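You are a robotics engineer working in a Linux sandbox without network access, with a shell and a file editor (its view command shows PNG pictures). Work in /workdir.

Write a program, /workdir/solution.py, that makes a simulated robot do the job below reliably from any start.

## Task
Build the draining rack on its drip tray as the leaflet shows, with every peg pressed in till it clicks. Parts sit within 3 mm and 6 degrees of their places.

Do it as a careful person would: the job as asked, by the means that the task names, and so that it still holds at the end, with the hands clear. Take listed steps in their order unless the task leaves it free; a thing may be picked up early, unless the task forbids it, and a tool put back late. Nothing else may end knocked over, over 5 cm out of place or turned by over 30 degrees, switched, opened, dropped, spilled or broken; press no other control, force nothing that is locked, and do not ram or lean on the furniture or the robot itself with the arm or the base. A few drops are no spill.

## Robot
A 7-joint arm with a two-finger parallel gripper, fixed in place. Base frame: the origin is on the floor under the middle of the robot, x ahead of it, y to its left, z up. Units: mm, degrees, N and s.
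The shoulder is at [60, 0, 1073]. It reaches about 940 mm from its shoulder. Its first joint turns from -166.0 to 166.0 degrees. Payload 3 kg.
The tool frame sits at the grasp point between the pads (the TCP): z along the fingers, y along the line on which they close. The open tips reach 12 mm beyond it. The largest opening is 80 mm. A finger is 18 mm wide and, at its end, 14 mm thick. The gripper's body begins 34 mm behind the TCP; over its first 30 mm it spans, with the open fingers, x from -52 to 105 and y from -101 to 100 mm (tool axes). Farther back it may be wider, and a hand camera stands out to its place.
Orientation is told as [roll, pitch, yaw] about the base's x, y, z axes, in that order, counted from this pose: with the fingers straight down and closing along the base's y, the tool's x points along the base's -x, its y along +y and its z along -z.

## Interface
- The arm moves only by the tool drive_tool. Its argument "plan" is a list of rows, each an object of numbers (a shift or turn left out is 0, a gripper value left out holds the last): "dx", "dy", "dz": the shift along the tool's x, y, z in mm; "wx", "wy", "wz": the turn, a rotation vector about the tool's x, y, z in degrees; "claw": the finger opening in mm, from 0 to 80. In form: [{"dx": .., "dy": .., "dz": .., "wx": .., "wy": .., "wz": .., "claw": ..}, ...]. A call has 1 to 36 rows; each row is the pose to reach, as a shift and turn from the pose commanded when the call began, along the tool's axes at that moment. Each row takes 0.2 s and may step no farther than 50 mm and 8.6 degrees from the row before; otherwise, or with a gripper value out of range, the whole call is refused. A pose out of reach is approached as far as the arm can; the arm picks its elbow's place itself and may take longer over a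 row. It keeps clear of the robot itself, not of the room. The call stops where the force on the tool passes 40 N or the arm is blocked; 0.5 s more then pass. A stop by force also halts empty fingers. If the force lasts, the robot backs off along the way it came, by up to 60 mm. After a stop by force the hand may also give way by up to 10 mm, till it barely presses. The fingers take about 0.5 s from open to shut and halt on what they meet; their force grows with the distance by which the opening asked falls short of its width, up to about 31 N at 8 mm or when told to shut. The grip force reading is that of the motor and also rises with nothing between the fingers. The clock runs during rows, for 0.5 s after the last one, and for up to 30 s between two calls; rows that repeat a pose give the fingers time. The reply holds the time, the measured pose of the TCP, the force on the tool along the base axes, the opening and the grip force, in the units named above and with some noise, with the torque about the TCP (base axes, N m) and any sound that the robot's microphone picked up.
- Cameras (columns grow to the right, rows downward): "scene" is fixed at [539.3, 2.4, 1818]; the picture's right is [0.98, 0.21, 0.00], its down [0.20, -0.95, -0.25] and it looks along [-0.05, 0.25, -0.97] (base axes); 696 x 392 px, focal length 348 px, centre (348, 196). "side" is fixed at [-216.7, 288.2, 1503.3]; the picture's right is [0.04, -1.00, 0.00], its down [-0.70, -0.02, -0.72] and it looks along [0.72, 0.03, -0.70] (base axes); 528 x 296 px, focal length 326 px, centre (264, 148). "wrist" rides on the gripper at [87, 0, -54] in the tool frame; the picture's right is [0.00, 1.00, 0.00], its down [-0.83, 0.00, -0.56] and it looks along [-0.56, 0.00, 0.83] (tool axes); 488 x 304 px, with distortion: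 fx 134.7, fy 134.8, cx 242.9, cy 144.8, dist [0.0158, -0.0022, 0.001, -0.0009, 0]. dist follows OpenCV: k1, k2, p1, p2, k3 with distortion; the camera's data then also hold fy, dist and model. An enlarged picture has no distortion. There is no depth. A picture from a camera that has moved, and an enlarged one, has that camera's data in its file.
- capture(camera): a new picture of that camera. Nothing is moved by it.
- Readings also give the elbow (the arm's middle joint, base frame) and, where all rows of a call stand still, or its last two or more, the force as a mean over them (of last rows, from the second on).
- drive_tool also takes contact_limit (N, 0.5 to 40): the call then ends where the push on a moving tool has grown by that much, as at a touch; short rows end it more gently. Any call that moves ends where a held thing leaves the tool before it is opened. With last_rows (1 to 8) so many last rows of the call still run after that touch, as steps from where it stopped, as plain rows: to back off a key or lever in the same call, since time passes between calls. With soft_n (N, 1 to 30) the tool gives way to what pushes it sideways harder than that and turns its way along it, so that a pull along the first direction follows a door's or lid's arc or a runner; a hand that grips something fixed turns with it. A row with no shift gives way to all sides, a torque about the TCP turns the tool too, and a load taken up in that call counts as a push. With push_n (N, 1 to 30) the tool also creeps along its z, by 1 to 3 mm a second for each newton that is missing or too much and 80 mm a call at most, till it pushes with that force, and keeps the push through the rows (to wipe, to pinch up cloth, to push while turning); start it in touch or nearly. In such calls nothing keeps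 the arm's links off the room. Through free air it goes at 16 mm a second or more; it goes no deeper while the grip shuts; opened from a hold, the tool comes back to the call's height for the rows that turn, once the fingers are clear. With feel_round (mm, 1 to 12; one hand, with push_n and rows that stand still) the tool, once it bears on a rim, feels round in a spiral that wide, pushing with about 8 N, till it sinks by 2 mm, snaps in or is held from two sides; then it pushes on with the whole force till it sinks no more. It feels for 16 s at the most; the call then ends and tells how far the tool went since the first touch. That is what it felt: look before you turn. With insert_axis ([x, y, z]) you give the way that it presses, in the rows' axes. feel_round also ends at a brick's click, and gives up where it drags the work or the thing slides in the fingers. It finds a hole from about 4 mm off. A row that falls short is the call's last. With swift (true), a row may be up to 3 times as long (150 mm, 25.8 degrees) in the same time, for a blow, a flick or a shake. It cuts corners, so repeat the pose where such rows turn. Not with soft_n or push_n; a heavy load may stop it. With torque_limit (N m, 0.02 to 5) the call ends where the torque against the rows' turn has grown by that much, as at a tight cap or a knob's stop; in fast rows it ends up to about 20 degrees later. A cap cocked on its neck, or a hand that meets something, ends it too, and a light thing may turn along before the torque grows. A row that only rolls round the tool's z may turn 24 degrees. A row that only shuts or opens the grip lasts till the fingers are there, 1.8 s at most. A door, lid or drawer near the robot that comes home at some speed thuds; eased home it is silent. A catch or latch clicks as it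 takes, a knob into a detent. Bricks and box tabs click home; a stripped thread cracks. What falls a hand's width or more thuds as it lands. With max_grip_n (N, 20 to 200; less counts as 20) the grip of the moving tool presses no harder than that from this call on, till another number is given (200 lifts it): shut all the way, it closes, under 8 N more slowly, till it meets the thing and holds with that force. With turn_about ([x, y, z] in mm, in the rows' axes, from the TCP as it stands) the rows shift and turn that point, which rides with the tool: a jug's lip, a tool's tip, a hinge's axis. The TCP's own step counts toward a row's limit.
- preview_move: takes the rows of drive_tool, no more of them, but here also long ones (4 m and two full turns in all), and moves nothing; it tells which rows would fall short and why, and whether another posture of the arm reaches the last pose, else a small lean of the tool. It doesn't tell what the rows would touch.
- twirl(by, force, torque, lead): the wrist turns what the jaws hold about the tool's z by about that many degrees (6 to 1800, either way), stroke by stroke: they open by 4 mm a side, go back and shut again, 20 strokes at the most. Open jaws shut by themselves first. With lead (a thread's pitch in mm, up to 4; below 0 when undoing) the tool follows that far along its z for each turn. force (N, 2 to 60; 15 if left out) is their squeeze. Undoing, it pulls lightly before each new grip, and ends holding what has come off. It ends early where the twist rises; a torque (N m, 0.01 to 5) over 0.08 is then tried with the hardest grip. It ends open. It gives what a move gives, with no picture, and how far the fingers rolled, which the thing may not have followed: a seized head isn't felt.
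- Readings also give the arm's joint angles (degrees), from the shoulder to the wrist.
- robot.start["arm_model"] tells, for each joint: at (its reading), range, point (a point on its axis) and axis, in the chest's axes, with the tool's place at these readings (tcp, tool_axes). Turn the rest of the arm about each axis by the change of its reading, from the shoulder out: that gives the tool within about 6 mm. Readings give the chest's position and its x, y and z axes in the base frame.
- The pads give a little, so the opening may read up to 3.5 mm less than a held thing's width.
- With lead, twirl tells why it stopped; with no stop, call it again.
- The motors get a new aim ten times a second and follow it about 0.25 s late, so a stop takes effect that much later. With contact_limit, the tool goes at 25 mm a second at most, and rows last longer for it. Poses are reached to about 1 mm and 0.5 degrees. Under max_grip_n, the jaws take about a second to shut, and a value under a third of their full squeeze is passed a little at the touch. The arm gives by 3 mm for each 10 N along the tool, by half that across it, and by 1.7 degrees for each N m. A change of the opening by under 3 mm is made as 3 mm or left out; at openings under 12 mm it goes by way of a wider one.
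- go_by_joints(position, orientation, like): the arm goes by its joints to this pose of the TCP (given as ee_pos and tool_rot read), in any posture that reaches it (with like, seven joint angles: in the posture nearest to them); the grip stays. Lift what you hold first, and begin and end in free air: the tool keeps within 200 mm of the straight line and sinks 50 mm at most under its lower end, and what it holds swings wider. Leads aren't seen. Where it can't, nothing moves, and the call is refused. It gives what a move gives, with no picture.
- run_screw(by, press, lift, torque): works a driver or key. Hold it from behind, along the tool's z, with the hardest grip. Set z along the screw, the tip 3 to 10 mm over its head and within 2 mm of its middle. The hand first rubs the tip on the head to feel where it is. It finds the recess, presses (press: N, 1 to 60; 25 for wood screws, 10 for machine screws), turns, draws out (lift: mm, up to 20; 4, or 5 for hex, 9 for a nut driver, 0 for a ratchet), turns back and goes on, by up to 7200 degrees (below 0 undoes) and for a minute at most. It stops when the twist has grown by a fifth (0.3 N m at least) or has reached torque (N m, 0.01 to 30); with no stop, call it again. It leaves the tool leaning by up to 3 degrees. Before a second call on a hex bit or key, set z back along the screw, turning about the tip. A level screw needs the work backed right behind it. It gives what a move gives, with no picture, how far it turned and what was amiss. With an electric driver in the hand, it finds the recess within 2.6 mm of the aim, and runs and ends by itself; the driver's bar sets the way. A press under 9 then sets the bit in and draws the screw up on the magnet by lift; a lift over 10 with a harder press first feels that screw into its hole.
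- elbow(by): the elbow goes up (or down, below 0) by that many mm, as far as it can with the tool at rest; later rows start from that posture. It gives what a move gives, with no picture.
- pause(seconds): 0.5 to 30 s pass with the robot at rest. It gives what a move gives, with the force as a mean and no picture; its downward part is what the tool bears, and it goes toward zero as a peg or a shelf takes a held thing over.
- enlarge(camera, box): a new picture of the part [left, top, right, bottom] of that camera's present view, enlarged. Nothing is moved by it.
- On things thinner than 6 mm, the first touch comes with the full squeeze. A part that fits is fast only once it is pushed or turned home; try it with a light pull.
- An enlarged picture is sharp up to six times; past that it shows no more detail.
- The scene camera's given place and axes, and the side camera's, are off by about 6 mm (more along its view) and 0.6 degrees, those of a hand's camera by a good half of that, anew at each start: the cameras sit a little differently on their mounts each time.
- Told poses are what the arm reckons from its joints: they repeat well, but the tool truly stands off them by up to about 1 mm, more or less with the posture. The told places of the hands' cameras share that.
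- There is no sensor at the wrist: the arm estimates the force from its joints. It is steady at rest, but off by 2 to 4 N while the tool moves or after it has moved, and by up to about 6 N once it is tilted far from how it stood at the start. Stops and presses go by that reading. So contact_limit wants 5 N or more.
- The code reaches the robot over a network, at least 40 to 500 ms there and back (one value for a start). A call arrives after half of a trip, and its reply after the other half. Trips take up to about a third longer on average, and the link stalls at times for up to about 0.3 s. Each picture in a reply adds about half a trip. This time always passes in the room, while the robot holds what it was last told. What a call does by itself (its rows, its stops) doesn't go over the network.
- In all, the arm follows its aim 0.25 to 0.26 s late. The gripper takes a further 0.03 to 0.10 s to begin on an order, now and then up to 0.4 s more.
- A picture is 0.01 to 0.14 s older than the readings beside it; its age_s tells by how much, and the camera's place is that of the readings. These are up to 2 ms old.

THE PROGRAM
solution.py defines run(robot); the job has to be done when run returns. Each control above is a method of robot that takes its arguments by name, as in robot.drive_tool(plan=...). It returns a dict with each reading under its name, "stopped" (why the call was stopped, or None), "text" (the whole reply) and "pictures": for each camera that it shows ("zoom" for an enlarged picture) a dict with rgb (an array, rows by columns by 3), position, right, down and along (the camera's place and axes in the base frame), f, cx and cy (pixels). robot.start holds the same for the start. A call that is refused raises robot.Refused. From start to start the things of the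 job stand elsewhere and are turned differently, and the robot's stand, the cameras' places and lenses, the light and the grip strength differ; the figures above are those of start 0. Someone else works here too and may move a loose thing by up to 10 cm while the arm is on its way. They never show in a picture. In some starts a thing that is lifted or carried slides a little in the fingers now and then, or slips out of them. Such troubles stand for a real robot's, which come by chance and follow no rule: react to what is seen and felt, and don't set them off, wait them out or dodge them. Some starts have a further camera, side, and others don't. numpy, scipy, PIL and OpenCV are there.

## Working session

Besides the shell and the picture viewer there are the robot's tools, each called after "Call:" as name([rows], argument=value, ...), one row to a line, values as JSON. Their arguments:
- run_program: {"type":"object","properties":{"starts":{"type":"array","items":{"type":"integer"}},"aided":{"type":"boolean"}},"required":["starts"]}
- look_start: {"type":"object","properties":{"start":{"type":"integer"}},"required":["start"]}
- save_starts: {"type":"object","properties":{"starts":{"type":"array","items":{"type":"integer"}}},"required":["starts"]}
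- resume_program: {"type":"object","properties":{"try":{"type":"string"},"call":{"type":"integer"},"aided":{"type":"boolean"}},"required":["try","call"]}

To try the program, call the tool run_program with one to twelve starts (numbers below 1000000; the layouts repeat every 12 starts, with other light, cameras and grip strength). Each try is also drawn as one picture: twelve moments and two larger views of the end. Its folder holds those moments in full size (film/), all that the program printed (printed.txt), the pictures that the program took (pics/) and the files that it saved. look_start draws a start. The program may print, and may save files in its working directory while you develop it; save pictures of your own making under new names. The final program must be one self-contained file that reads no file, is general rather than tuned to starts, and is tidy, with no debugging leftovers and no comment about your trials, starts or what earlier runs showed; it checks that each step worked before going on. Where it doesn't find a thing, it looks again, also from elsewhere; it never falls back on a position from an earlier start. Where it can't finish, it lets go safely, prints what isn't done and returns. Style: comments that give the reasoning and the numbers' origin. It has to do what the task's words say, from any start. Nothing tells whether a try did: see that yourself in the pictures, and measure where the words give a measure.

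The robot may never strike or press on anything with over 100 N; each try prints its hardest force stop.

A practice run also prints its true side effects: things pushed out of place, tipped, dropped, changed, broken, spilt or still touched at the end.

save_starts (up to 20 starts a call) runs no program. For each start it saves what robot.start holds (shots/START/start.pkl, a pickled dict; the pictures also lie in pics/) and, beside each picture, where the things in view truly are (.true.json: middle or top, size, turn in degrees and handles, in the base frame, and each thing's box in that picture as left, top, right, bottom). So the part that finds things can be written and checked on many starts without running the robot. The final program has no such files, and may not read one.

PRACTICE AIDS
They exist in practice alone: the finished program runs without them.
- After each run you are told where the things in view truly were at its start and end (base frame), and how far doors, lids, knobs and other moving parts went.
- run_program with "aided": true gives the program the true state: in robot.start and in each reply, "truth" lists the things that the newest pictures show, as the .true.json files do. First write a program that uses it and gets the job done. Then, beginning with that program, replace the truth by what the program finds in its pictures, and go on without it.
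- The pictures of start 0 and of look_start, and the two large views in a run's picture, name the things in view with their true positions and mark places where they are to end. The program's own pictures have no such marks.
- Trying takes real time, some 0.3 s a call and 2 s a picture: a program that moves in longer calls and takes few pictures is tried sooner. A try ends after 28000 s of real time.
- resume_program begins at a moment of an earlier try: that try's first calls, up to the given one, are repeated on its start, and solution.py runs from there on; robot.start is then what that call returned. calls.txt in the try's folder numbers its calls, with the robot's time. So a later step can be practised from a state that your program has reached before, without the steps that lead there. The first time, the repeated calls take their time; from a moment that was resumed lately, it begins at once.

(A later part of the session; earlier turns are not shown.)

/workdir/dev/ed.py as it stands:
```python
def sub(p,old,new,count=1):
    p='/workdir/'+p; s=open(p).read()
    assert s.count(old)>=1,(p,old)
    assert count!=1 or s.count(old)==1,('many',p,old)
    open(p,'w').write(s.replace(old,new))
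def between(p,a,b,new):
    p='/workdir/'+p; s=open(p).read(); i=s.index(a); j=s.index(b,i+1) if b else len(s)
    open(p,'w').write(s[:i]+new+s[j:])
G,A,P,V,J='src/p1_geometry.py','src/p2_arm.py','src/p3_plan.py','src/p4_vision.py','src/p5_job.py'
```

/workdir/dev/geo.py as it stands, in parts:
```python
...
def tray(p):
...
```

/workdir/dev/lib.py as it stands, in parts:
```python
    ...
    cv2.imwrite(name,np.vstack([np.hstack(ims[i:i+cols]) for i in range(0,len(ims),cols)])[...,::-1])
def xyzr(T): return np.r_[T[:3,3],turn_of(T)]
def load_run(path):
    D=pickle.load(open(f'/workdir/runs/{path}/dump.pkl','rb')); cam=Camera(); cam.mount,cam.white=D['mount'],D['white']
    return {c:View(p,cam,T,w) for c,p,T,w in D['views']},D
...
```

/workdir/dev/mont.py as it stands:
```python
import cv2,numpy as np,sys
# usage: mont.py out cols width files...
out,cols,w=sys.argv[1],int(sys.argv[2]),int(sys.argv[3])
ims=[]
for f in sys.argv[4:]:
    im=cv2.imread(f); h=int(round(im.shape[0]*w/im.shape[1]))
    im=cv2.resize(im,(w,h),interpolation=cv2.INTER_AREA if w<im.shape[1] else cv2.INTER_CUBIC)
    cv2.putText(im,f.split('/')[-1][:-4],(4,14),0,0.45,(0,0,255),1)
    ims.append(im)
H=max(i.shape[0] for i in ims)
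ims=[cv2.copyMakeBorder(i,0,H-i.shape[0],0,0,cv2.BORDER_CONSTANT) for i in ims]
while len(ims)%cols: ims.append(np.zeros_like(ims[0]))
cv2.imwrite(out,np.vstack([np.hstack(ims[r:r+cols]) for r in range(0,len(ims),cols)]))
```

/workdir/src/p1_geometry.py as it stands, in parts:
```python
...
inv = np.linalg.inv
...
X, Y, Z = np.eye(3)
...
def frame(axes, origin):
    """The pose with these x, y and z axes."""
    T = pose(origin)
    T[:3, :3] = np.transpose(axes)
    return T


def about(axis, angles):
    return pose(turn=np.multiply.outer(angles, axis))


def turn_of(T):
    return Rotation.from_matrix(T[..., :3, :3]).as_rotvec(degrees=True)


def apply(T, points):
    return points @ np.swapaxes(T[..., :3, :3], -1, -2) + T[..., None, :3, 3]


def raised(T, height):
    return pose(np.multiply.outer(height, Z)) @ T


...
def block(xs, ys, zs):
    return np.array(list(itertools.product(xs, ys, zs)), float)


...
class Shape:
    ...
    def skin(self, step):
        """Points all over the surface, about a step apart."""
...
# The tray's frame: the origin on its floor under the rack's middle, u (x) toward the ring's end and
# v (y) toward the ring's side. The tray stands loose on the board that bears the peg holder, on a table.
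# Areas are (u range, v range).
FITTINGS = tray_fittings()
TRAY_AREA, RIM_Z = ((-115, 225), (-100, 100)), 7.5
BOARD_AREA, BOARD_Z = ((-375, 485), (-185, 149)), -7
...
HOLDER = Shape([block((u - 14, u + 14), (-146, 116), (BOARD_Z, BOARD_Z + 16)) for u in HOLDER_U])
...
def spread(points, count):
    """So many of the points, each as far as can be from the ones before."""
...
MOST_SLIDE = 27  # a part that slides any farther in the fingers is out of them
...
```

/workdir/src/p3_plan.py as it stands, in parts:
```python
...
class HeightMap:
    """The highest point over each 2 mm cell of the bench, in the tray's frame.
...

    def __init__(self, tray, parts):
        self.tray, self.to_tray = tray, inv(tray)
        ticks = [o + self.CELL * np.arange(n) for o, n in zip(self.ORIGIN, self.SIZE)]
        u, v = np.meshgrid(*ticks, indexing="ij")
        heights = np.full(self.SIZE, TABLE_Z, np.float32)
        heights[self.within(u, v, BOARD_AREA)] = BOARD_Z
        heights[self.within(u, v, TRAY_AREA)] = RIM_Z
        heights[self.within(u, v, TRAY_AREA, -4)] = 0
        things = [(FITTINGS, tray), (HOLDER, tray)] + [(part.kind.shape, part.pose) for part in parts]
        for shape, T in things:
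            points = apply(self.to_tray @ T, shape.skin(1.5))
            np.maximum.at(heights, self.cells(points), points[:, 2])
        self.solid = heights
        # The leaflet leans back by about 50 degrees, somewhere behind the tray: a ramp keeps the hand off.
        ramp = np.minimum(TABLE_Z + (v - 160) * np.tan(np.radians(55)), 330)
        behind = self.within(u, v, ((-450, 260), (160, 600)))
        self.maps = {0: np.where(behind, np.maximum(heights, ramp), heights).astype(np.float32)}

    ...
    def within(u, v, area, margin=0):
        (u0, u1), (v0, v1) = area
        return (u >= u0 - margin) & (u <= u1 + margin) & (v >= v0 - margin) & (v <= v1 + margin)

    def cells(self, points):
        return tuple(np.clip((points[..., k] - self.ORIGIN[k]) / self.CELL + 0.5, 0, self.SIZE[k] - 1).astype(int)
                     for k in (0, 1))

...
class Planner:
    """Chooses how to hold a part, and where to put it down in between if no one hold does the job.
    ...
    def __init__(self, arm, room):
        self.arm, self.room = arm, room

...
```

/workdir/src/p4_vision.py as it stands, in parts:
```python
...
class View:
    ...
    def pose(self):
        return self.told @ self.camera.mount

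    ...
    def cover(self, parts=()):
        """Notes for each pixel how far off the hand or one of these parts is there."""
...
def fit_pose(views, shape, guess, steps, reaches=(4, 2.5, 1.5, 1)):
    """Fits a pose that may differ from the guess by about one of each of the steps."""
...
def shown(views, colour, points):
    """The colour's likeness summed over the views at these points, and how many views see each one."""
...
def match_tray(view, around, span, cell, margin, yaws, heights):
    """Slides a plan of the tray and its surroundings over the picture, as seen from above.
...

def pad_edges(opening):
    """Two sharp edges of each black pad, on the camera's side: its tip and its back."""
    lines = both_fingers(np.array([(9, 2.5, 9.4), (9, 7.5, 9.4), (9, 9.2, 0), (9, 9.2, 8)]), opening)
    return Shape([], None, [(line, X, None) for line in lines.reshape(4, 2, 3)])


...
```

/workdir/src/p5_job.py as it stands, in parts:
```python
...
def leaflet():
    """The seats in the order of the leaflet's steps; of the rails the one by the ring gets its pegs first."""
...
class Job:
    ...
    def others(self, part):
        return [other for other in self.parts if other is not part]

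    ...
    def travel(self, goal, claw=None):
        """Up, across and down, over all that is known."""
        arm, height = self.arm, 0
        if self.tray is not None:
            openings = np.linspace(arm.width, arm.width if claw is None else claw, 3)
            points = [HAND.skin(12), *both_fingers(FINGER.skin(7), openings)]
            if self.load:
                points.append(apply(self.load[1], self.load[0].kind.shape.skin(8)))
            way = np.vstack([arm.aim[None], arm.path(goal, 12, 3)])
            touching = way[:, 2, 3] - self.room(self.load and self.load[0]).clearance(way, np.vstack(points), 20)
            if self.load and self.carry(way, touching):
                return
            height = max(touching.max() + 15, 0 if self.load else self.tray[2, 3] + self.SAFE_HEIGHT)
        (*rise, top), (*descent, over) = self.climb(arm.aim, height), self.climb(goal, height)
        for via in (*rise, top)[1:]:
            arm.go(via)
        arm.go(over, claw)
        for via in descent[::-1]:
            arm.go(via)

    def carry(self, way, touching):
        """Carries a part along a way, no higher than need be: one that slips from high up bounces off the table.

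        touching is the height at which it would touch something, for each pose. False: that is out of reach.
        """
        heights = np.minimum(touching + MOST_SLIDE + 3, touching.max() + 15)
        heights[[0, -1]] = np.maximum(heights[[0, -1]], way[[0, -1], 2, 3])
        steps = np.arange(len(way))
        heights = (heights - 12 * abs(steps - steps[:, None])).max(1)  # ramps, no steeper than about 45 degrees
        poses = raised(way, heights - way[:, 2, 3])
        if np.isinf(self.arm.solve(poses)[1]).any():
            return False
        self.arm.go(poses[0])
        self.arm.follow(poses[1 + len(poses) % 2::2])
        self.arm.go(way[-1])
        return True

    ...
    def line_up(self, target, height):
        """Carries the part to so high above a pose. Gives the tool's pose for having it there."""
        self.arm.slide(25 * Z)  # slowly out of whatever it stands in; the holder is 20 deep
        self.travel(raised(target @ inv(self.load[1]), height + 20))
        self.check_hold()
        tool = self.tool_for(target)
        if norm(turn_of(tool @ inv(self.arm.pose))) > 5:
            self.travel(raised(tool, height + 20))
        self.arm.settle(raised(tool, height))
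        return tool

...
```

```bash
cd /workdir; sed -n 76,290p src/p3_plan.py
```

```text
class Planner:
    """Chooses how to hold a part, and where to put it down in between if no one hold does the job.

    Costs are rough grades: 0 is ideal, and putting a part down once more costs REGRIP.
    """

    REGRIP = 5
    RELEASE = 10     # the fingers open by this much to let go
    MOST_LEAN = 78   # of the tool from straight down; beyond that the wrist comes too near the bench
    PRESS_LEAN = 45  # at more of a lean a peg is only stood in its hole, and then gripped anew from above

    def __init__(self, arm, room):
        self.arm, self.room = arm, room

    def rate(self, tools, openings, margin=2):
        """The cost of having the tool at each of these poses, with the fingers at these openings."""
        room = self.room
        fingers = both_fingers(FINGER.skin(7), openings)
        cost = np.where(room.clearance(tools, fingers, margin) > 0.5, 0.0, np.inf)
        ok = np.isfinite(cost)
        cost[ok] += np.where(room.clearance(tools[ok], HAND.skin(12), 6) > 2, 0, np.inf)
        ok = np.isfinite(cost)
        if not ok.any():
            return cost
        tools = tools[ok]
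        _, strain, links = self.arm.solve(tools)
        reached = np.isfinite(strain)
        if reached.any():  # the hand also has to get away again: back along itself, then up
            away = raised(tools[reached] @ pose(-30 * Z), 100)
            strain[reached] = np.maximum(strain[reached], self.arm.solve(away)[1])
        strain[room.clearance(pose(), links, 60) < 75] = np.inf
        tight = (0.5 * (room.clearance(tools, fingers[ok], margin + 4) < 2.5)
                 + 1.5 * (room.clearance(tools, HAND.skin(12), 12) < 6))
        lean = angle(tools[:, :3, 2], -Z)
        cost[ok] = strain + tight + (lean / 30) ** 2 + 2 * (lean > 65)
        return cost

    def allows(self, tool, opening):
        """Whether the hand fits in at this pose at all; plans keep it a few mm farther off things."""
        return self.room.clearance(tool, np.vstack([HAND.skin(6), both_fingers(FINGER.skin(3), opening)]), 0) > 0

    def grade(self, kind, places, spare, misfit=3, aside=0):
        """For the part at each place and each hold: the best symmetry's cost, its index and the tool's pose.

        The fingers always close along a level line; the pads turn a part that is askew by up to misfit.
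        """
        grips, widths, _ = kind.grips
        tools = places[:, None, None] @ grips @ pose(aside * Y)
        closing = tools[..., :3, 1]
        askew = np.degrees(np.arcsin(np.clip(abs(closing[..., 2]), 0, 1)))
        usable = (askew < misfit) & (angle(tools[..., :3, 2], -Z) < self.MOST_LEAN)
        level = closing[usable] * (1, 1, 0)
        turns = swing(closing[usable], level / norm(level, axis=1, keepdims=True))
        tools[usable] = nudged(tools[usable], np.c_[np.zeros_like(turns), turns])
        openings = np.broadcast_to(np.minimum(widths + spare, 80)[:, None], usable.shape)
        cost = np.full(usable.shape, np.inf)
        for chunk in np.array_split(np.argwhere(usable), usable.sum() // 2000 + 1):
            at = tuple(chunk.T)
            cost[at] = self.rate(tools[at], openings[at]) + askew[at] / 15
        # Of equal ways, take the one with the camera on the robot's side: the wrist turns least.
        outward = tools[..., :3, 3] - self.arm.shoulder
        cost += 0.1 * (1 + np.sum(tools[..., :2, 0] * outward[..., :2], -1) / norm(outward[..., :2], axis=-1))
        best = cost.argmin(2)
        return cost.min(2), best, np.take_along_axis(tools, best[..., None, None, None], 2)[:, :, 0]

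    def stopovers(self, kind, near, avoid=()):
        """Poses in which the part could be put down on a free, flat piece of the board, and their costs."""
        room = self.room
        (u0, u1), (v0, v1) = BOARD_AREA
        spots = np.array([(u, v, BOARD_Z) for u in range(u0, u1, 15) for v in range(v0, v1, 15)], float)
        reach = norm(apply(room.tray, spots)[:, :2] - self.arm.shoulder[:2], axis=1)
        crowded = sum(np.clip(room.top(spots, margin) - RIM_Z, 0, 60) / 60 for margin in (40, 70, 110))
        cost = crowded + abs(reach - 580) / 150 + norm(apply(room.tray, spots) - near, axis=1) / 500
        for point in avoid:
            cost += np.maximum(0, 250 - norm(apply(room.tray, spots) - point, axis=1)) / 20
        places, costs = [], []
        for rest, rest_cost in kind.rests:
            if rest_cost is None:
                continue
            for yaw in (0,) if kind.is_round and rest[2, 2] > 0.9 else range(0, 360, 45):
                turned = about(Z, yaw) @ rest
                skin = apply(turned, kind.shape.skin(8))
                feet = spots[:, None] + skin[skin[:, 2] < skin[:, 2].min() + 25]
                flat = (room.top(feet, 24).max(1) <= BOARD_Z) & (room.top(feet, -10).min(1) >= BOARD_Z)
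                if flat.any():
                    best = np.where(flat, cost, np.inf).argmin()
                    places.append(room.tray @ pose(spots[best] - kind.shape.lowest(turned) * Z) @ turned)
                    costs.append(self.REGRIP + rest_cost + cost[best] / 2)
        return np.array(places), np.array(costs)

    def parking(self, part, in_hand, width):
        """Where a part can be put down as it is held now."""
        stops, costs = self.stopovers(part.kind, part.pose[:3, 3])
        if len(stops):
            places = (stops[:, None] @ part.kind.symmetries).reshape(-1, 4, 4)
            tools = places @ inv(in_hand)
            costs = np.repeat(costs, len(part.kind.symmetries))
            costs[(abs(tools[:, 2, 1]) > 0.1) | (angle(tools[:, :3, 2], -Z) > self.MOST_LEAN + 5)] = np.inf
            ok = np.isfinite(costs)
            costs[ok] += self.rate(tools[ok], np.full(ok.sum(), min(80, width + 24)))
            if np.isfinite(costs.min()):
                return places[costs.argmin()]
        raise Trouble("there is no place to put it down")

    def run_up(self, tool, opening):
        """From where the tool comes to this pose, as a shift: back along itself if that is free, else up."""
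        back = -30 * tool[:3, 2]
        poses = pose(np.outer((0.33, 0.67, 1), back)) @ tool
        free = (self.room.clearance(poses, HAND.skin(12), 6).min() > 2
                and self.room.clearance(poses, both_fingers(FINGER.skin(7), opening), 2).min() > 0.5)
        return back if free else 30 * Z

    def rests_on_tips(self, tools, openings):
        return self.room.lift(tools, both_fingers(FINGER_TIP, openings)) < 1.5

    def can_close(self, tools, openings):
        """Whether nothing but the part would come between the finger tips; the tray's rim easily does."""
        gap = block((-9, 0, 9), np.linspace(-0.5, 0.5, 28), (12,))  # y as a share of the opening
        return self.room.lift(tools, gap * (X + Z + np.multiply.outer(openings, Y))[:, None]) > 0

    def picks(self, kind, T):
        """For each hold of a part at T: the cost of taking it so, the tool's pose and the fingers' opening."""
        if kind.is_round:  # count its turns from a level line: across the arm's reach, or across itself
            level = np.cross(Z, T[:3, 3] - self.arm.shoulder if abs(T[2, 2]) > 0.995 else T[:3, 2])
            level = np.cross(np.cross(T[:3, 2], level), T[:3, 2])
            level /= norm(level)
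            T = frame([np.cross(level, T[:3, 2]), level, T[:3, 2]], T[:3, 3])
        grips, widths, _ = kind.grips
        # Open wide where there is room, as that forgives an error in the part's place. Where there is
        # little, a lying peg may be taken off centre: it rolls to the middle as the fingers close.
        ways = [(24, 0, 0), (10, 0, 0.7)] + [(8, 4, 2), (8, -4, 2)] * int(kind.clicks and abs(T[2, 2]) < 0.2)
        options = []
        for spare, aside, penalty in ways:
            (cost,), _, (tools,) = self.grade(kind, T[None], spare, 25, aside)
            openings = np.minimum(widths + spare, 80)
            cost[kind.on_rim(grips[:, 0]) & ~self.rests_on_tips(tools, openings)] = np.inf
            cost[~self.can_close(tools, openings)] = np.inf
            options.append((cost + penalty, tools, openings))
        costs, tools, openings = (np.array(column) for column in zip(*options))
        best = costs.argmin(0), np.arange(len(widths))
        return costs[best], tools[best], openings[best]

    def plan(self, part, seat, avoid=(), failures=0):
        """The next handling of a part, or None. With no seat it is put aside, away from the points to avoid.

        From the second failure on the holds are shuffled, ever more, to get another one.
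        """
        kind = part.kind
        grips, widths, hold_cost = kind.grips
        hold_cost = hold_cost + np.random.default_rng(failures).uniform(0, 2 * max(0, failures - 1), len(hold_cost))
        pick_cost, picks, openings = self.picks(kind, part.pose)
        if np.isinf(pick_cost.min()):
            return None
        places, symmetry = pose()[None], np.zeros((1, len(widths)), int)
        direct = np.full(symmetry.shape, np.inf)
        if seat is not None:
            places = seat[None]
            direct, symmetry, tools = self.grade(kind, places, self.RELEASE)
            lean = angle(tools[..., :3, 2], -Z)
            direct += np.where(kind.clicks & (lean > self.PRESS_LEAN), self.REGRIP - 1,
                               2 * (lean / 30) ** 2 + hold_cost)  # seating wants a straight, firm hold
        onward = direct  # for each place and hold: the cost from putting the part down there to the end
        if np.min(pick_cost + hold_cost + direct) > self.REGRIP + 2:
            stops, stop_costs = self.stopovers(kind, part.pose[:3, 3], avoid)
            if len(stops):
                stop_cost, stop_symmetry, _ = self.grade(kind, stops, 24)
                for _ in range(3):  # a bar on its side may need three: into the open, on end, upright
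                    remaining = 0 if seat is None else (stop_cost + hold_cost + onward.min(0)).min(1)
                    onward = np.vstack([direct, stop_cost + (stop_costs + remaining)[:, None]])
                places, symmetry = np.vstack([places, stops]), np.vstack([symmetry, stop_symmetry])
        total = pick_cost + hold_cost + onward
        if np.isinf(total.min()):
            return None
        place, hold = np.unravel_index(total.argmin(), total.shape)
        return Plan(pick=picks[hold], opening=openings[hold], width=widths[hold],
                    in_hand=inv(grips[hold, symmetry[place, hold]]), target=places[place], final=place == 0)

    def shove(self, part):
        """For a peg that lies along a wall: a start for the shut fingers behind its end, and the shift that
        pushes it lengthwise to where it can be taken. None if there is no such stroke."""
        kind, T, room = part.kind, part.pose, self.room
        if not kind.clicks or abs(T[2, 2]) > 0.1:
            return None
        half, axis = -kind.shape.lowest(UPRIGHT), T[:3, 2] * (1, 1, 0) / norm(T[:2, 2])
        # All walls here run along or across the tray; they guide a peg that lies a little askew.
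        askew = angle(room.tray[:3, :2].T, axis)
        lines = [wall for wall, turn in zip(room.tray[:3, :2].T, askew) if abs(turn - 90) > 60]
        lines += [axis] * int(abs(askew - 90).max() < 82)
        core = np.outer(np.linspace(-half, half, 40), Z)
        strokes = []
        for way in (sign * line for line in lines for sign in (1, -1)):
            for length in range(15, 300, 15):
                moved = pose(length * way) @ T
                if not 3 < room.lift(moved, core) < 10:  # it would run into something, or off an edge
                    break
                if np.isfinite(self.picks(kind, moved)[0].min()):
                    # The shut tips are 28 long along the way; they start 4 behind it and 4 over the bench.
                    end = T[:3, 3] - half * axis * np.sign(axis @ way)
                    behind = frame([np.cross(way, Z), way, Z], end - 18 * way + 10 * Z)
                    starts = (behind @ pose(np.outer(np.arange(-8, 9), X))[:, None] @ HALF_TURNS @ DOWN)
                    starts, shift = starts.reshape(-1, 4, 4), (length + 10) * way
                    costs = np.max([self.rate(pose(share * shift) @ starts, np.zeros(len(starts)), margin=0)
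                                    for share in np.linspace(0, 1, length // 15 + 2)], axis=0)
                    costs += norm((starts - behind)[:, :3, 3], axis=1) / 20 + length / 100
                    costs += room.clearance(starts, both_fingers(FINGER.skin(7), 0), 2) < 0.5
                    strokes.append((costs.min(), starts[costs.argmin()], shift))
                    break
        cost, *stroke = min(strokes, key=lambda item: item[0], default=(np.inf,))
        return stroke if np.isfinite(cost) else None
```

```bash
cd /workdir; cat src/p2_arm.py; sed -n 1,94p src/p1_geometry.py
```

```text
# ------------------------------------------------------------------------------------------------ arm

class Arm:
    """The robot's controls in terms of poses, and what the arm can reach."""

    LEG = 20  # rows to a call: they turn by less than 180 degrees, so their rotation vectors can't be mistaken

    def __init__(self, robot):
        self.robot, self.state = robot, robot.start
        model = robot.start["arm_model"]
        chest = frame(robot.start["chest axes"], robot.start["chest position"])
        self.zero, self.limits = np.array(model["at"]), np.array(model["range"])
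        self.axes = np.array(model["axis"]) @ chest[:3, :3].T
        self.pivots = apply(chest, np.array(model["point"]))
        self.tool = chest @ frame(model["tool_axes"], model["tcp"])
        self.shoulder = self.pivots[0]
        self.aim = self.pose  # the commanded pose, from which rows count
        self.holding = self.clicked = False
        self.bench = None  # the tray's frame, once it is known: it tells where the wall is

    @property
    def pose(self):
        rotation = Rotation.from_euler("xyz", self.state["tool_rot"], degrees=True)
        return pose(self.state["ee_pos"], rotation.as_rotvec(degrees=True)) @ DOWN

    @property
    def width(self):
        return self.state["width"]

    @property
    def force(self):
        return np.array(self.state["wrist_force"])

    @property
    def push(self):
        """How hard the tool presses down."""
        return self.force[2]

    def bearing(self, points):
        offset = points - self.shoulder
        return np.degrees(np.arctan2(offset[..., 1], offset[..., 0]))

    def forward(self, joints):
        """The tool's poses, and each joint's axis and pivot, for a stack of joint angles."""
        T, axes, pivots = pose(np.zeros((len(joints), 3))), [], []
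        for axis, pivot, change in zip(self.axes, self.pivots, (joints - self.zero).T):
            axes.append(T[:, :3, :3] @ axis)
            pivots.append(T[:, :3, :3] @ pivot + T[:, :3, 3])
            T = T @ pose(pivot) @ about(axis, change) @ pose(-pivot)
        return T @ self.tool, np.stack(axes, 1), np.stack(pivots, 1)

    @staticmethod
    def lean_and_yaw(T, near):
        """The tool's turn as a lean from straight down after a yaw, which is taken close to near."""
        lean = swing(-Z, T[..., :3, 2])
        yaw = turn_of(pose(turn=-lean) @ T @ DOWN)[..., 2]
        return lean, near + (yaw - near + 180) % 360 - 180

    def solve(self, T):
        """For a stack of poses: joint angles with the elbow up, their strain (inf: out of reach), and
        three points in the forearm and the wrist, which are about 60 thick in radius."""
        bearing = self.bearing(T[:, :3, 3] - 250 * T[:, :3, 2])
        middle = self.limits[6].mean()
        joints = np.tile([0.0, 15, 0, 95, 0, 70, 0], (len(T), 1))
        joints[:, 0], joints[:, 6] = bearing, bearing - self.lean_and_yaw(T, bearing - middle)[1]
        mobility = np.array([1, 1, 0.05, 1, 1, 1, 1])  # the arm itself hardly swings its elbow aside
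        for _ in range(14):  # damped Newton steps, in which 300 mm count as much as a radian
            now, axes, pivots = self.forward(joints)
            error = np.c_[(T - now)[:, :3, 3] / 300, np.radians(turn_of(T @ inv(now)))]
            jacobian = np.concatenate([np.cross(axes, now[:, None, :3, 3] - pivots) / 300, axes], 2)
            weighted = jacobian * mobility[:, None]
            normal = np.swapaxes(jacobian, 1, 2) @ weighted + 0.002 * np.eye(6)
            step = np.degrees(weighted @ np.linalg.solve(normal, error[..., None]))[..., 0]
            joints += step * np.minimum(1, 25 / (abs(step).max(1, keepdims=True) + 1e-9))
        joints[:, 6] = middle + (joints[:, 6] - middle + 180) % 360 - 180
        limits = self.limits.copy()
        limits[3, 0] = 24  # about here the arm is stretched straight
        spare = np.minimum(joints - limits[:, 0], limits[:, 1] - joints).min(1)
        links = np.stack([(pivots[:, 3] + pivots[:, 4]) / 2, pivots[:, 4], apply(T, -207 * Z[None])[:, 0]], 1)
        if self.bench is not None:  # 2 mm from the wall count as a degree from a joint's limit
            hand, wrist = (abs(apply(inv(self.bench), points)[..., 0]).max(1)
                           for points in (apply(T, HAND.skin(40)), links))
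            spare = np.minimum(spare, 5 + (ELBOW_ROOM - np.maximum(hand, wrist + 60)) / 2)
        reached = (norm(error, axis=1) < 0.005) & (spare > 10)
        return joints, np.where(reached, np.maximum(0, 30 - spare) / 10, np.inf), links

    def eased(self, poses):
        """Of poses in the order of liking, the first that is easy to reach, else the first within reach."""
        strain = self.solve(poses)[1]
        return poses[np.argmax((strain < 1.5) * 1 + np.isfinite(strain))]

    def path(self, goal, stride=45, turn=8):
        """Poses on the straight way to the goal, a row apart. The wrist turns the way its range allows."""
        start = self.aim
        here, there = self.state["joint angles"], self.solve(goal[None])[0][0]
        lean0, yaw0 = self.lean_and_yaw(start, here[0] + here[2] - here[6])
        small = norm(turn_of(goal @ inv(start))) < 10
        lean1, yaw1 = self.lean_and_yaw(goal, yaw0 if small else there[0] + there[2] - there[6])
        shift = (goal - start)[:3, 3]
        rows = int(max(norm(shift) / stride, (abs(yaw1 - yaw0) + norm(lean1 - lean0)) / turn)) + 1
        t = np.linspace(0, 1, rows + 1)[1:, None]
        yaws = about(Z, yaw0 + t[:, 0] * (yaw1 - yaw0))
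        return pose(start[:3, 3] + t * shift, lean0 + t * (lean1 - lean0)) @ yaws @ DOWN

    def listen(self, reply):
        heard = [line for line in reply["text"].splitlines() if line.startswith("heard")]
        self.clicked |= any(word in line for line in heard for word in ("snap", "click"))
        return reply

    def drive(self, steps, claw=None, **options):
        """One call with rows given as poses in the tool's frame."""
        rows = [dict(zip(("dx", "dy", "dz", "wx", "wy", "wz"), map(float, (*step[:3, 3], *turn_of(step)))))
                for step in steps]
        if claw is not None:
            rows = [dict(row, claw=float(claw)) for row in rows]
        try:
            self.state = self.listen(self.robot.drive_tool(plan=rows, **options))
        except self.robot.Refused as refusal:
            raise Trouble(f"a move was refused: {refusal}") from refusal
        way, self.aim = self.aim[:3, :3] @ steps[-1][:3, 3], self.aim @ steps[-1]
        lag = np.r_[(self.pose - self.aim)[:3, 3], turn_of(self.pose @ inv(self.aim))]
        if self.state["stopped"] and "contact_limit" in options:  # the command stays on its line
            self.aim = pose(way * (lag[:3] @ way) / (way @ way)) @ self.aim
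        elif self.state["stopped"] or "push_n" in options:
            self.aim = self.pose
        elif abs(self.push) < 6:
            # The arm moves in steps of about 1 mm and 0.5 degrees, so chasing a small lag only rocks it.
            self.aim = nudged(self.aim, lag * (1 if norm(lag) > 3 else 0.2))
        if self.holding and self.width < 6:  # the thinnest part is 12 wide
            self.holding = False
            raise Trouble("it slipped out of the fingers")

    def follow(self, poses, claw=None):
        """Goes through poses in free air that are a row apart."""
        for first in range(0, len(poses), self.LEG):
            leg = poses[first:first + self.LEG]
            self.drive(inv(self.aim) @ leg, claw)
            if self.state["stopped"] or norm((self.pose - leg[-1])[:3, 3]) > 40:
                raise Trouble("the arm did not get there")

    def go(self, goal, claw=None):
        """Goes straight through free air; a held part is spared jolts."""
        for _ in range(8):
            poses = self.path(goal, 30, 6) if self.holding else self.path(goal)
            self.follow(poses[:self.LEG], claw)
            if len(poses) <= self.LEG:
                return
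        raise Trouble("the arm did not get there")

    def settle(self, goal):
        """Goes to a pose that has to be met as well as the arm can."""
        for _ in range(4):
            self.go(goal)
            left = inv(self.pose) @ goal
            if norm(left[:3, 3]) < 1.3 and norm(turn_of(left)) < 0.8:
                return
        if norm(left[:3, 3]) > 2.5 or norm(turn_of(left)) > 2:
            raise Trouble("the arm did not get there")

    def slide(self, shift, limit=None, stride=10):
        """A slow straight move, which ends at a touch of limit N. Tells whether it touched."""
        rows = min(36, int(norm(shift) / stride) + 1)
        steps = np.linspace(0, 1, rows + 1)[1:, None] * (self.aim[:3, :3].T @ shift)
        self.drive(pose(steps), **({"contact_limit": limit} if limit else {}))
        return bool(self.state["stopped"])

    def square_up(self):
        """Over many moves the elbow drifts aside, where it costs reach. This swings it back toward the top,
        by no joint over 35 degrees: then the tool strays by less than 25 mm meanwhile."""
        now = np.array(self.state["joint angles"])
        (upright,), (strain,), _ = self.solve(self.pose[None])
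        if abs(now[2]) > 20 and np.isfinite(strain):
            like = now + (upright - now) * min(1, 35 / abs(upright - now).max())
            with suppress(self.robot.Refused):
                self.state = self.robot.go_by_joints(position=self.state["ee_pos"], like=like.tolist(),
                                                     orientation=self.state["tool_rot"])
                self.aim = self.pose

    def grip(self, opening):
        self.holding = False
        self.drive([pose()] * 2, opening)
"""Builds the draining rack on its drip tray, in the order of the leaflet.

The tray is found in the scene camera; everything else is measured with the wrist camera, by fitting
the outlines of models to enlarged pictures. Each part is looked at afresh before it is taken, and again
in the fingers before it goes in. A peg is in when it is heard to click, any other part when it is seen
in its place. A part that can't be taken in a way that also seats it (it lies on its side, or is far
off) is first put down in a better pose; what keeps the hand from a part is put aside, and back later.

Units are mm, degrees and N. Poses are 4 x 4 matrices in the base frame unless said otherwise.
"""
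import itertools
from collections import Counter
from contextlib import suppress
from dataclasses import dataclass
from functools import cached_property

import cv2
import numpy as np
from scipy.linalg import block_diag
from scipy.ndimage import gaussian_filter1d
from scipy.spatial import ConvexHull
from scipy.spatial.transform import Rotation

inv = np.linalg.inv
norm = np.linalg.norm
X, Y, Z = np.eye(3)


class Trouble(Exception):
    """A step went wrong, but may be tried again."""

    gravity = 1  # how many of a part's ten tries it uses up


class Lost(Trouble):
    """A search all over the bench was in vain."""

    gravity = 3


# ---------------------------------------------------------------------------------------------- poses

def pose(shift=(0, 0, 0), turn=(0, 0, 0)):
    """The pose, or stack of poses, with this shift and this rotation vector."""
    shift, turn = np.broadcast_arrays(np.asarray(shift, float), np.asarray(turn, float))
    T = np.zeros(shift.shape[:-1] + (4, 4))
    rotation = Rotation.from_rotvec(np.radians(turn).reshape(-1, 3)).as_matrix()
    T[..., :3, :3] = rotation.reshape(shift.shape[:-1] + (3, 3))
    T[..., :3, 3] = shift
    T[..., 3, 3] = 1
    return T


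def frame(axes, origin):
    """The pose with these x, y and z axes."""
    T = pose(origin)
    T[:3, :3] = np.transpose(axes)
    return T


def about(axis, angles):
    return pose(turn=np.multiply.outer(angles, axis))


def turn_of(T):
    return Rotation.from_matrix(T[..., :3, :3]).as_rotvec(degrees=True)


def apply(T, points):
    return points @ np.swapaxes(T[..., :3, :3], -1, -2) + T[..., None, :3, 3]


def raised(T, height):
    return pose(np.multiply.outer(height, Z)) @ T


def nudged(T, step):
    """T shifted by step[:3] and turned about its own origin by step[3:], both in the outer axes."""
    moved = pose(turn=step[..., 3:]) @ T
    moved[..., :3, 3] = T[..., :3, 3] + step[..., :3]
    return moved


def angle(a, b):
    """The angle between unit vectors."""
    return np.degrees(np.arccos(np.clip(np.sum(a * b, -1), -1, 1)))


def swing(a, b):
    """The smallest rotation vector that takes the unit vector a to b."""
    axis = np.cross(a, b)
    return axis / (norm(axis, axis=-1, keepdims=True) + 1e-12) * angle(a, b)[..., None]
```

```bash
cd /workdir; grep -n "\.tray\b\|to_tray\|HeightMap(\|tray's frame" src/*.py | grep -v "^src/p5_job.py.*self.tray is" | cut -c1-170; python3 dev/mont.py dev/a.png 3 480 runs/055_start20401/v05[1-3]*.jpg
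```

```text
src/p1_geometry.py:206:# The tray's frame: the origin on its floor under the rack's middle, u (x) toward the ring's end and
src/p2_arm.py:21:        self.bench = None  # the tray's frame, once it is known: it tells where the wall is
src/p3_plan.py:6:    """The highest point over each 2 mm cell of the bench, in the tray's frame.
src/p3_plan.py:15:        self.tray, self.to_tray = tray, inv(tray)
src/p3_plan.py:24:            points = apply(self.to_tray @ T, shape.skin(1.5))
src/p3_plan.py:42:        """The greatest height within margin of points in the tray's frame (margin below 0: the least)."""
src/p3_plan.py:50:        """Where, in the tray's frame, a search would only find the leaflet, whose drawings look like parts."""
src/p3_plan.py:55:        points = apply(self.to_tray @ T, points)
src/p3_plan.py:60:        points = apply((self.to_tray @ T).astype(np.float32), points.astype(np.float32))
src/p3_plan.py:146:        reach = norm(apply(room.tray, spots)[:, :2] - self.arm.shoulder[:2], axis=1)
src/p3_plan.py:148:        cost = crowded + abs(reach - 580) / 150 + norm(apply(room.tray, spots) - near, axis=1) / 500
src/p3_plan.py:150:            cost += np.maximum(0, 250 - norm(apply(room.tray, spots) - point, axis=1)) / 20
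src/p3_plan.py:162:                    places.append(room.tray @ pose(spots[best] - kind.shape.lowest(turned) * Z) @ turned)
src/p3_plan.py:261:        askew = angle(room.tray[:3, :2].T, axis)
src/p3_plan.py:262:        lines = [wall for wall, turn in zip(room.tray[:3, :2].T, askew) if abs(turn - 90) > 60]
src/p4_vision.py:305:        wanted &= norm(apply(room.tray, spots)[:, :2] - near[:2], axis=1) < 160
src/p4_vision.py:313:        total, seen = shown(views, colour, apply(room.tray, places))
src/p4_vision.py:323:        poses = room.tray @ (pose(places[best, None], np.multiply.outer(yaws, Z)) @ turned).reshape(-1, 4, 4)
src/p4_vision.py:353:        spots = apply(room.tray, middle + tile)
src/p4_vision.py:386:    gaps = room.tray[2, 3] + np.array([TABLE_Z, BOARD_Z, 0]) - kind.shape.lowest(flat)
src/p5_job.py:49:        self.tray, self.parts, self.seats = None, [], leaflet()
src/p5_job.py:59:        return HeightMap(self.tray, self.others(without))
src/p5_job.py:62:        u, v, _ = apply(inv(self.tray) @ part.pose, part.kind.shape.skin(8)).T
src/p5_job.py:68:            return FITTINGS, self.tray
src/p5_job.py:78:        return [self.tray @ pose((u, v, BOARD_Z - kind.shape.lowest(UPRIGHT))) for v in rows for u in HOLDER_U]
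src/p5_job.py:94:            height = max(touching.max() + 15, 0 if self.load else self.tray[2, 3] + self.SAFE_HEIGHT)
src/p5_job.py:150:            short = self.tray[2, 3] + self.SAFE_HEIGHT - poses[:, 2, 3]
src/p5_job.py:201:            self.tray = tray
src/p5_job.py:213:            self.tray, match = calibrate(views, pad_views, tray)
src/p5_job.py:215:                arm.bench = self.tray
src/p5_job.py:217:            self.tray, self.camera.mount = None, pose()
src/p5_job.py:224:        corners, views = apply(self.tray, np.vstack(FITTINGS.pieces)), []
src/p5_job.py:229:        tray, match = fit_pose(views, FITTINGS, self.tray, np.diag((5.0, 5, 0.3, 0, 0, 2)), (10, 8, 6, 4, 2.5, 1.5))
src/p5_job.py:230:        move, self.jostled = tray @ inv(self.tray), False
src/p5_job.py:236:            self.tray = move @ self.tray
src/p5_job.py:242:        """Wide views from high over these places in the tray's frame."""
src/p5_job.py:244:        for spot in apply(self.tray, np.array(spots, float)):
src/p5_job.py:252:        if norm(self.arm.pose[:3, 3] - apply(self.tray, 600 * X[None])) < 600:
src/p5_job.py:312:            found += candidates(views, part.kind, HeightMap(self.tray, []), near)
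src/p5_job.py:334:        spot = apply(inv(self.tray), last[None])[0] * (1, 1, 0)
src/p5_job.py:577:                arm.slide((self.tray[2, 3] + TABLE_Z - arm.pose[2, 3]) * Z, 6, stride=2)
src/p5_job.py:653:            planner = Planner(self.arm, HeightMap(self.tray, [p for p in self.others(part) if p not in gone]))
src/p5_job.py:719:            self.hover(self.tray[:3, 3], 300, ahead=-150)
```

View /workdir/dev/a.png

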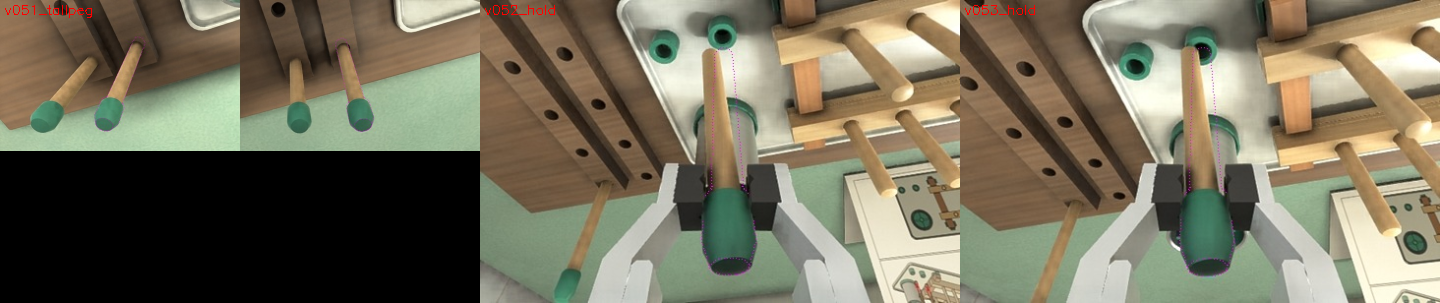

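```bash
cd /workdir/dev; cat holds.py | head -40; python3 - <<'E'
from ed import *
import re
# ---- bench frame
for f in (P,V):
    p='/workdir/'+f; s=open(p).read()
    s=s.replace('room.tray','room.bench').replace('self.to_tray','self.to_bench').replace("in the tray's frame","in the bench's frame")
    open(p,'w').write(s)
sub(P,"The highest point over each 2 mm cell of the bench, in the bench's frame.","The highest point over each 2 mm cell of the bench, in its frame.")
sub(P,'''    def __init__(self, tray, parts):
        self.tray, self.to_bench = tray, inv(tray)
''','''    def __init__(self, bench, tray, parts):
        self.bench, self.to_bench = bench, inv(bench)
''')
sub(P,'''        heights[self.within(u, v, TRAY_AREA)] = RIM_Z
        heights[self.within(u, v, TRAY_AREA, -4)] = 0
        things = [(FITTINGS, tray), (HOLDER, tray)] + [(part.kind.shape, part.pose) for part in parts]
''','''        on_tray = [row[0] * u + row[1] * v + row[3] for row in (inv(tray) @ bench)[:2]]
        heights[self.within(*on_tray, TRAY_AREA)] = RIM_Z
        heights[self.within(*on_tray, TRAY_AREA, -4)] = 0
        things = [(FITTINGS, tray), (HOLDER, bench)] + [(part.kind.shape, part.pose) for part in parts]
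''')
sub(P,"# All walls here run along or across the tray;","# All walls here run along or across the bench;")
sub(A,"self.bench = None  # the tray's frame, once it is known: it tells where the wall is","self.bench = None  # the bench's frame, once it is known: it tells where the wall is")
sub(G,'''# v (y) toward the ring's side. The tray stands loose on the board that bears the peg holder, on a table.
# Areas are (u range, v range).
''','''# v (y) toward the ring's side. The tray stands loose on the board that bears the peg holder, on a table.
# The bench's frame, for these, is the tray's as it is first found. Areas are (u range, v range).
''')
sub(J,"        self.tray, self.parts, self.seats = None, [], leaflet()\n","        self.bench = self.tray = None\n        self.parts, self.seats = [], leaflet()\n")
sub(J,"HeightMap(self.tray, self.others(without))","HeightMap(self.bench, self.tray, self.others(without))")
sub(J,"return [self.tray @ pose((u, v, BOARD_Z","return [self.bench @ pose((u, v, BOARD_Z")
sub(J,"            self.tray = tray\n            # Views","            self.bench = self.tray = tray\n            # Views")
sub(J,"                arm.bench = self.tray\n","                arm.bench = self.bench = self.tray\n")
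sub(J,'''Wide views from high over these places in the tray's frame."""
        views = []
        for spot in apply(self.tray,''','''Wide views from high over these places in the bench's frame."""
        views = []
        for spot in apply(self.bench,''')
sub(J,"apply(self.tray, 600 * X[None])","apply(self.bench, 600 * X[None])")
sub(J,"HeightMap(self.tray, []), near)","HeightMap(self.bench, self.tray, []), near)")
sub(J,"spot = apply(inv(self.tray), last[None])","spot = apply(inv(self.bench), last[None])")
sub(J,'''            planner = Planner(self.arm, HeightMap(self.tray, [p for p in self.others(part) if p not in gone]))
''','''            left = [other for other in self.others(part) if other not in gone]
            planner = Planner(self.arm, HeightMap(self.bench, self.tray, left))
''')
# ---- carrying
sub(J,'''            if self.load and self.carry(way, touching):
                return
            height = max(touching.max() + 15, 0 if self.load else self.tray[2, 3] + self.SAFE_HEIGHT)
''','''            # A part that slides down in the fingers must still clear all, or it drags the loose tray along.
            heights = touching + (MOST_SLIDE + 3 if self.load else 15)
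            if self.load and self.carry(way, heights):
                return
            height = max(heights.max(), 0 if self.load else self.tray[2, 3] + self.SAFE_HEIGHT)
''')
sub(J,'''    def carry(self, way, touching):''','''    def carry(self, way, least):''')
sub(J,'''        touching is the height at which it would touch something, for each pose. False: that is out of reach.
        """
        heights = np.minimum(touching + MOST_SLIDE + 3, touching.max() + 15)
        heights[[0, -1]]''','''        least is the height that it needs, for each pose. False: that is out of reach.
        """
        heights = least.copy()
        heights[[0, -1]]''')
sub(J,"raised(target @ inv(self.load[1]), height + 20))","raised(target @ inv(self.load[1]), height + MOST_SLIDE))")
E
grep -n "HeightMap(" *.py | cut -c1-100 | wc -l
```

```text
from lib import *
import re
def holds(runs,names=('plate peg',)):
    out=[]
    for run in runs:
        V,D=load_run(run); plan=None
        for l in open(f'/workdir/runs/{run}/log.txt'):
            m=re.match(r'\s*(\d+)\s+\d+ PLAN (.*?) lean (\d+)>(\d+)',l)
            if m: plan=m; fresh=True
            m=re.match(r'\s*(\d+)\s+\d+\s+hold d',l)
            if m and fresh and plan[2] in names and plan[3]=='0' and plan[4]=='0':
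                out.append((run[:3]+run[9:],int(m[1]),V[int(m[1])],plan[2])); fresh=False
    return out
if __name__=='__main__':
    H=holds(['013_start1205','013_start1200','012_start1207','011_start10']); ims=[]
    for run,c,v,_ in H[::3][:8]:
        Tc=inv(v.pose)@v.tool@pose((0,0,30))@DOWN
        q=v.project(apply(Tc,np.array([[0,0,38.]])))[0].astype(int); k=4
        im=cv2.resize(np.pad(v.rgb,((60,60),(60,60),(0,0)))[q[1]+60-40:q[1]+60+40,q[0]+60-40:q[0]+60+40].astype(np.uint8),None,fx=k,fy=k,interpolation=cv2.INTER_CUBIC)
        for r,z,col in ((6,38,(255,0,255)),(4,40,(0,255,255))):
            for p in v.project(apply(Tc,lathe([(r,z)]))): cv2.circle(im,tuple(((p-q+40.5)*k).astype(int).tolist()),0,col,1)
        ims.append(im)
    cv2.imwrite('a.png',np.vstack([np.hstack(ims[:4]),np.hstack(ims[4:8])])[...,::-1]); print(len(H))
19
```

```bash
cd /workdir/dev; sed -i 's/^def xyzr/_HM=HeightMap\nHeightMap=lambda t,p,q=None: _HM(t,t,p) if q is None else _HM(t,p,q)\nHeightMap.within=_HM.within\ndef xyzr/' lib.py
cat > t_tray.py <<'E'
from lib import *
import re
middle=np.array([[np.mean(TRAY_AREA[0]),0,0]])
def test(run,true=None,off=(0,0,0),most=6):
    V,D=load_run(run); tray=D['tray']; true=tray if true is None else true
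    calls=sorted({c for r in D['rec'] if r['what']=='candidates' and r['calls'][0]>200 for c in r['calls']}); n=0
    for c in calls:
        v=V[c]
        _,ins=v.cells(apply(inv(v.pose)@true,block(*TRAY_AREA,(0,))))
        if not ins.all(): continue
        guess=tray@pose(off[:2]+(0,),off[2]*Z); t=time.time()
        s,T=match_tray(v,apply(guess,middle)[0],250,3,(40,40),turn_of(guess)[2]+np.arange(-30,31,2),[guess[2,3]])
        v.cover(); T2,m=fit_pose([v],FITTINGS,T,np.diag((5.0,5,0.3,0,0,2)),(10,8,6,4,2.5,1.5))
        print(run,c,'%.2f'%s,xyzr(inv(true)@T)[[0,1,5]],xyzr(inv(true)@T2)[[0,1,5]],'%.2f %.1fs'%(m.support,time.time()-t)); n+=1
        if n>=most: break
test('055_start20409',pose((504.7,544.5,752),-49.3*Z))
for r in ('054_start18009','055_start20406','055_start20410','053_start16800','053_start16804','052_start15604'): test(r,off=(80,-60,10),most=3)
E
python3 t_tray.py
```

```text
055_start20409 248 0.37 [483.47 182.07  -1.77] [484.01 180.97  -1.98] 0.17 0.2s
055_start20409 250 0.41 [338.28 183.76   4.23] [336.39 183.39   4.44] 0.23 0.2s
055_start20409 261 0.43 [466.02 199.38   2.23] [466.56 198.72   2.15] 0.14 0.2s
055_start20409 273 0.35 [-1.35 -0.04  0.23] [-1.76  0.79 -0.2 ] 0.70 0.2s
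055_start20409 277 0.36 [351.92 177.85   6.23] [353.25 175.1    6.19] 0.25 0.2s
055_start20409 279 0.44 [ 290.89 -341.11  -17.77] [ 291.42 -343.06  -17.51] 0.00 0.2s
054_start18009 498 0.58 [-0.84 -2.45 -0.  ] [-0.32  0.11 -0.04] 0.72 0.2s
054_start18009 500 0.61 [-0.84 -2.45 -0.  ] [-0.1  -0.9   0.13] 0.73 0.2s
055_start20406 474 0.57 [-0.84  0.55 -0.  ] [-0.25  0.46 -0.03] 0.73 0.2s
055_start20410 540 0.45 [-0.84 -2.45 -0.  ] [-0.21  0.31 -0.01] 0.71 0.2s
053_start16800 243 0.58 [-0.84 -2.45  0.  ] [-0.18 -0.22  0.03] 0.72 0.2s
053_start16800 432 0.59 [ 2.16 -2.45  0.  ] [ 0.03 -0.43  0.01] 0.72 0.2s
053_start16800 619 0.57 [-0.84 -2.45  0.  ] [-0.21 -0.54  0.18] 0.73 0.2s
053_start16804 226 0.65 [-0.84 -2.45 -0.  ] [ 0.23 -0.22  0.22] 0.70 0.2s
053_start16804 228 0.62 [ 2.16 -2.45 -0.  ] [-0.23  0.35 -0.11] 0.73 0.2s
053_start16804 305 0.62 [-0.84 -2.45 -0.  ] [-0.44  0.44 -0.01] 0.66 0.2s
052_start15604 549 0.35 [255.73 216.16  18.  ] [253.62 216.86  17.54] 0.18 0.2s
052_start15604 551 0.39 [ 0.57 -7.09  2.  ] [ 0.74 -2.47  0.98] 0.55 0.2s
052_start15604 576 0.41 [ 2.16  0.55 -0.  ] [ 0.19  0.81 -0.13] 0.64 0.2s
```

```bash
cd /workdir/dev; python3 - <<'E'
from ed import *
sub(V,'''def pad_edges(opening):''','''def seek_fittings(views, near):
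    """Where the views best show the tray's green fittings, within 240 mm and 30 degrees of a pose."""
    points = spread(FITTINGS.skin(3), 100)
    shifts = pose(np.mgrid[-240:241:6, -240:241:6, :1].reshape(3, -1).T)
    tries = np.stack([near @ shifts @ about(Z, yaw) for yaw in range(-30, 31, 3)])
    scores = [np.mean(total / (seen + 0.5), axis=1)
              for total, seen in (shown(views, "green", apply(poses, points)) for poses in tries)]
    return tries.reshape(-1, 4, 4)[np.argmax(scores)]


def measure_tray(views, guess):
    return fit_pose(views, FITTINGS, guess, np.diag((5.0, 5, 0.3, 0, 0, 2)), (10, 8, 6, 4, 2.5, 1.5))


def pad_edges(opening):''')
s=open('t_tray.py').read()
s=s.replace("s,T=match_tray(v,apply(guess,middle)[0],250,3,(40,40),turn_of(guess)[2]+np.arange(-30,31,2),[guess[2,3]])","v.cover(); s=0; T=seek_fittings([v],guess)")
open('t_tray.py','w').write(s)
E
python3 t_tray.py
```

```text
055_start20409 248 0.00 [-1.25  2.22  1.23] [-1.6   0.9  -0.19] 0.65 1.1s
055_start20409 250 0.00 [ 422.45 -195.07  -10.77] [ 423.67 -196.84   -9.94] 0.25 1.0s
055_start20409 261 0.00 [-1.25  2.22  1.23] [-1.65  0.07 -0.13] 0.75 1.0s
055_start20409 273 0.00 [-7.24  1.78  1.23] [-1.99  0.82 -0.15] 0.69 1.0s
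055_start20409 277 0.00 [-1.25  2.22  1.23] [-1.55  1.67 -0.15] 0.74 1.0s
055_start20409 279 0.00 [-6.79 -4.21  1.23] [-2.13  0.69  0.04] 0.79 1.0s
054_start18009 498 0.00 [ 284.   -249.45   19.  ] [ 282.37 -250.33   19.43] 0.37 1.0s
054_start18009 500 0.00 [ 0.42 11.26 -2.  ] [ 0.37  1.76 -0.71] 0.68 1.1s
055_start20406 474 0.00 [288.57 104.72   7.  ] [289.89 101.27   5.58] 0.31 1.0s
055_start20410 540 0.00 [ 84.52 -16.55 -11.  ] [ 85.71 -16.02 -11.03] 0.30 1.1s
053_start16800 243 0.00 [307.32  -1.64 -17.  ] [308.28  -2.33 -17.98] 0.33 1.2s
053_start16800 432 0.00 [296.54  -9.63 -14.  ] [296.95 -10.09 -14.39] 0.28 1.1s
053_start16800 619 0.00 [290.63 -10.67 -17.  ] [289.56 -10.56 -17.47] 0.40 1.1s
053_start16804 226 0.00 [288.55   1.14 -11.  ] [289.92   0.79 -11.52] 0.28 1.1s
053_start16804 228 0.00 [322.95 -90.27  22.  ] [321.95 -89.82  21.97] 0.23 1.1s
053_start16804 305 0.00 [326.77 -77.41  19.  ] [325.78 -76.96  18.86] 0.24 1.1s
052_start15604 549 0.00 [28.23 95.37 -8.  ] [23.47 96.34 -8.06] 0.34 1.1s
052_start15604 551 0.00 [ 69.6  102.66  -8.  ] [ 74.17 103.44  -8.78] 0.30 1.1s
052_start15604 576 0.00 [ 25.44 -26.97  28.  ] [ 24.7  -28.31  28.16] 0.25 1.1s
```

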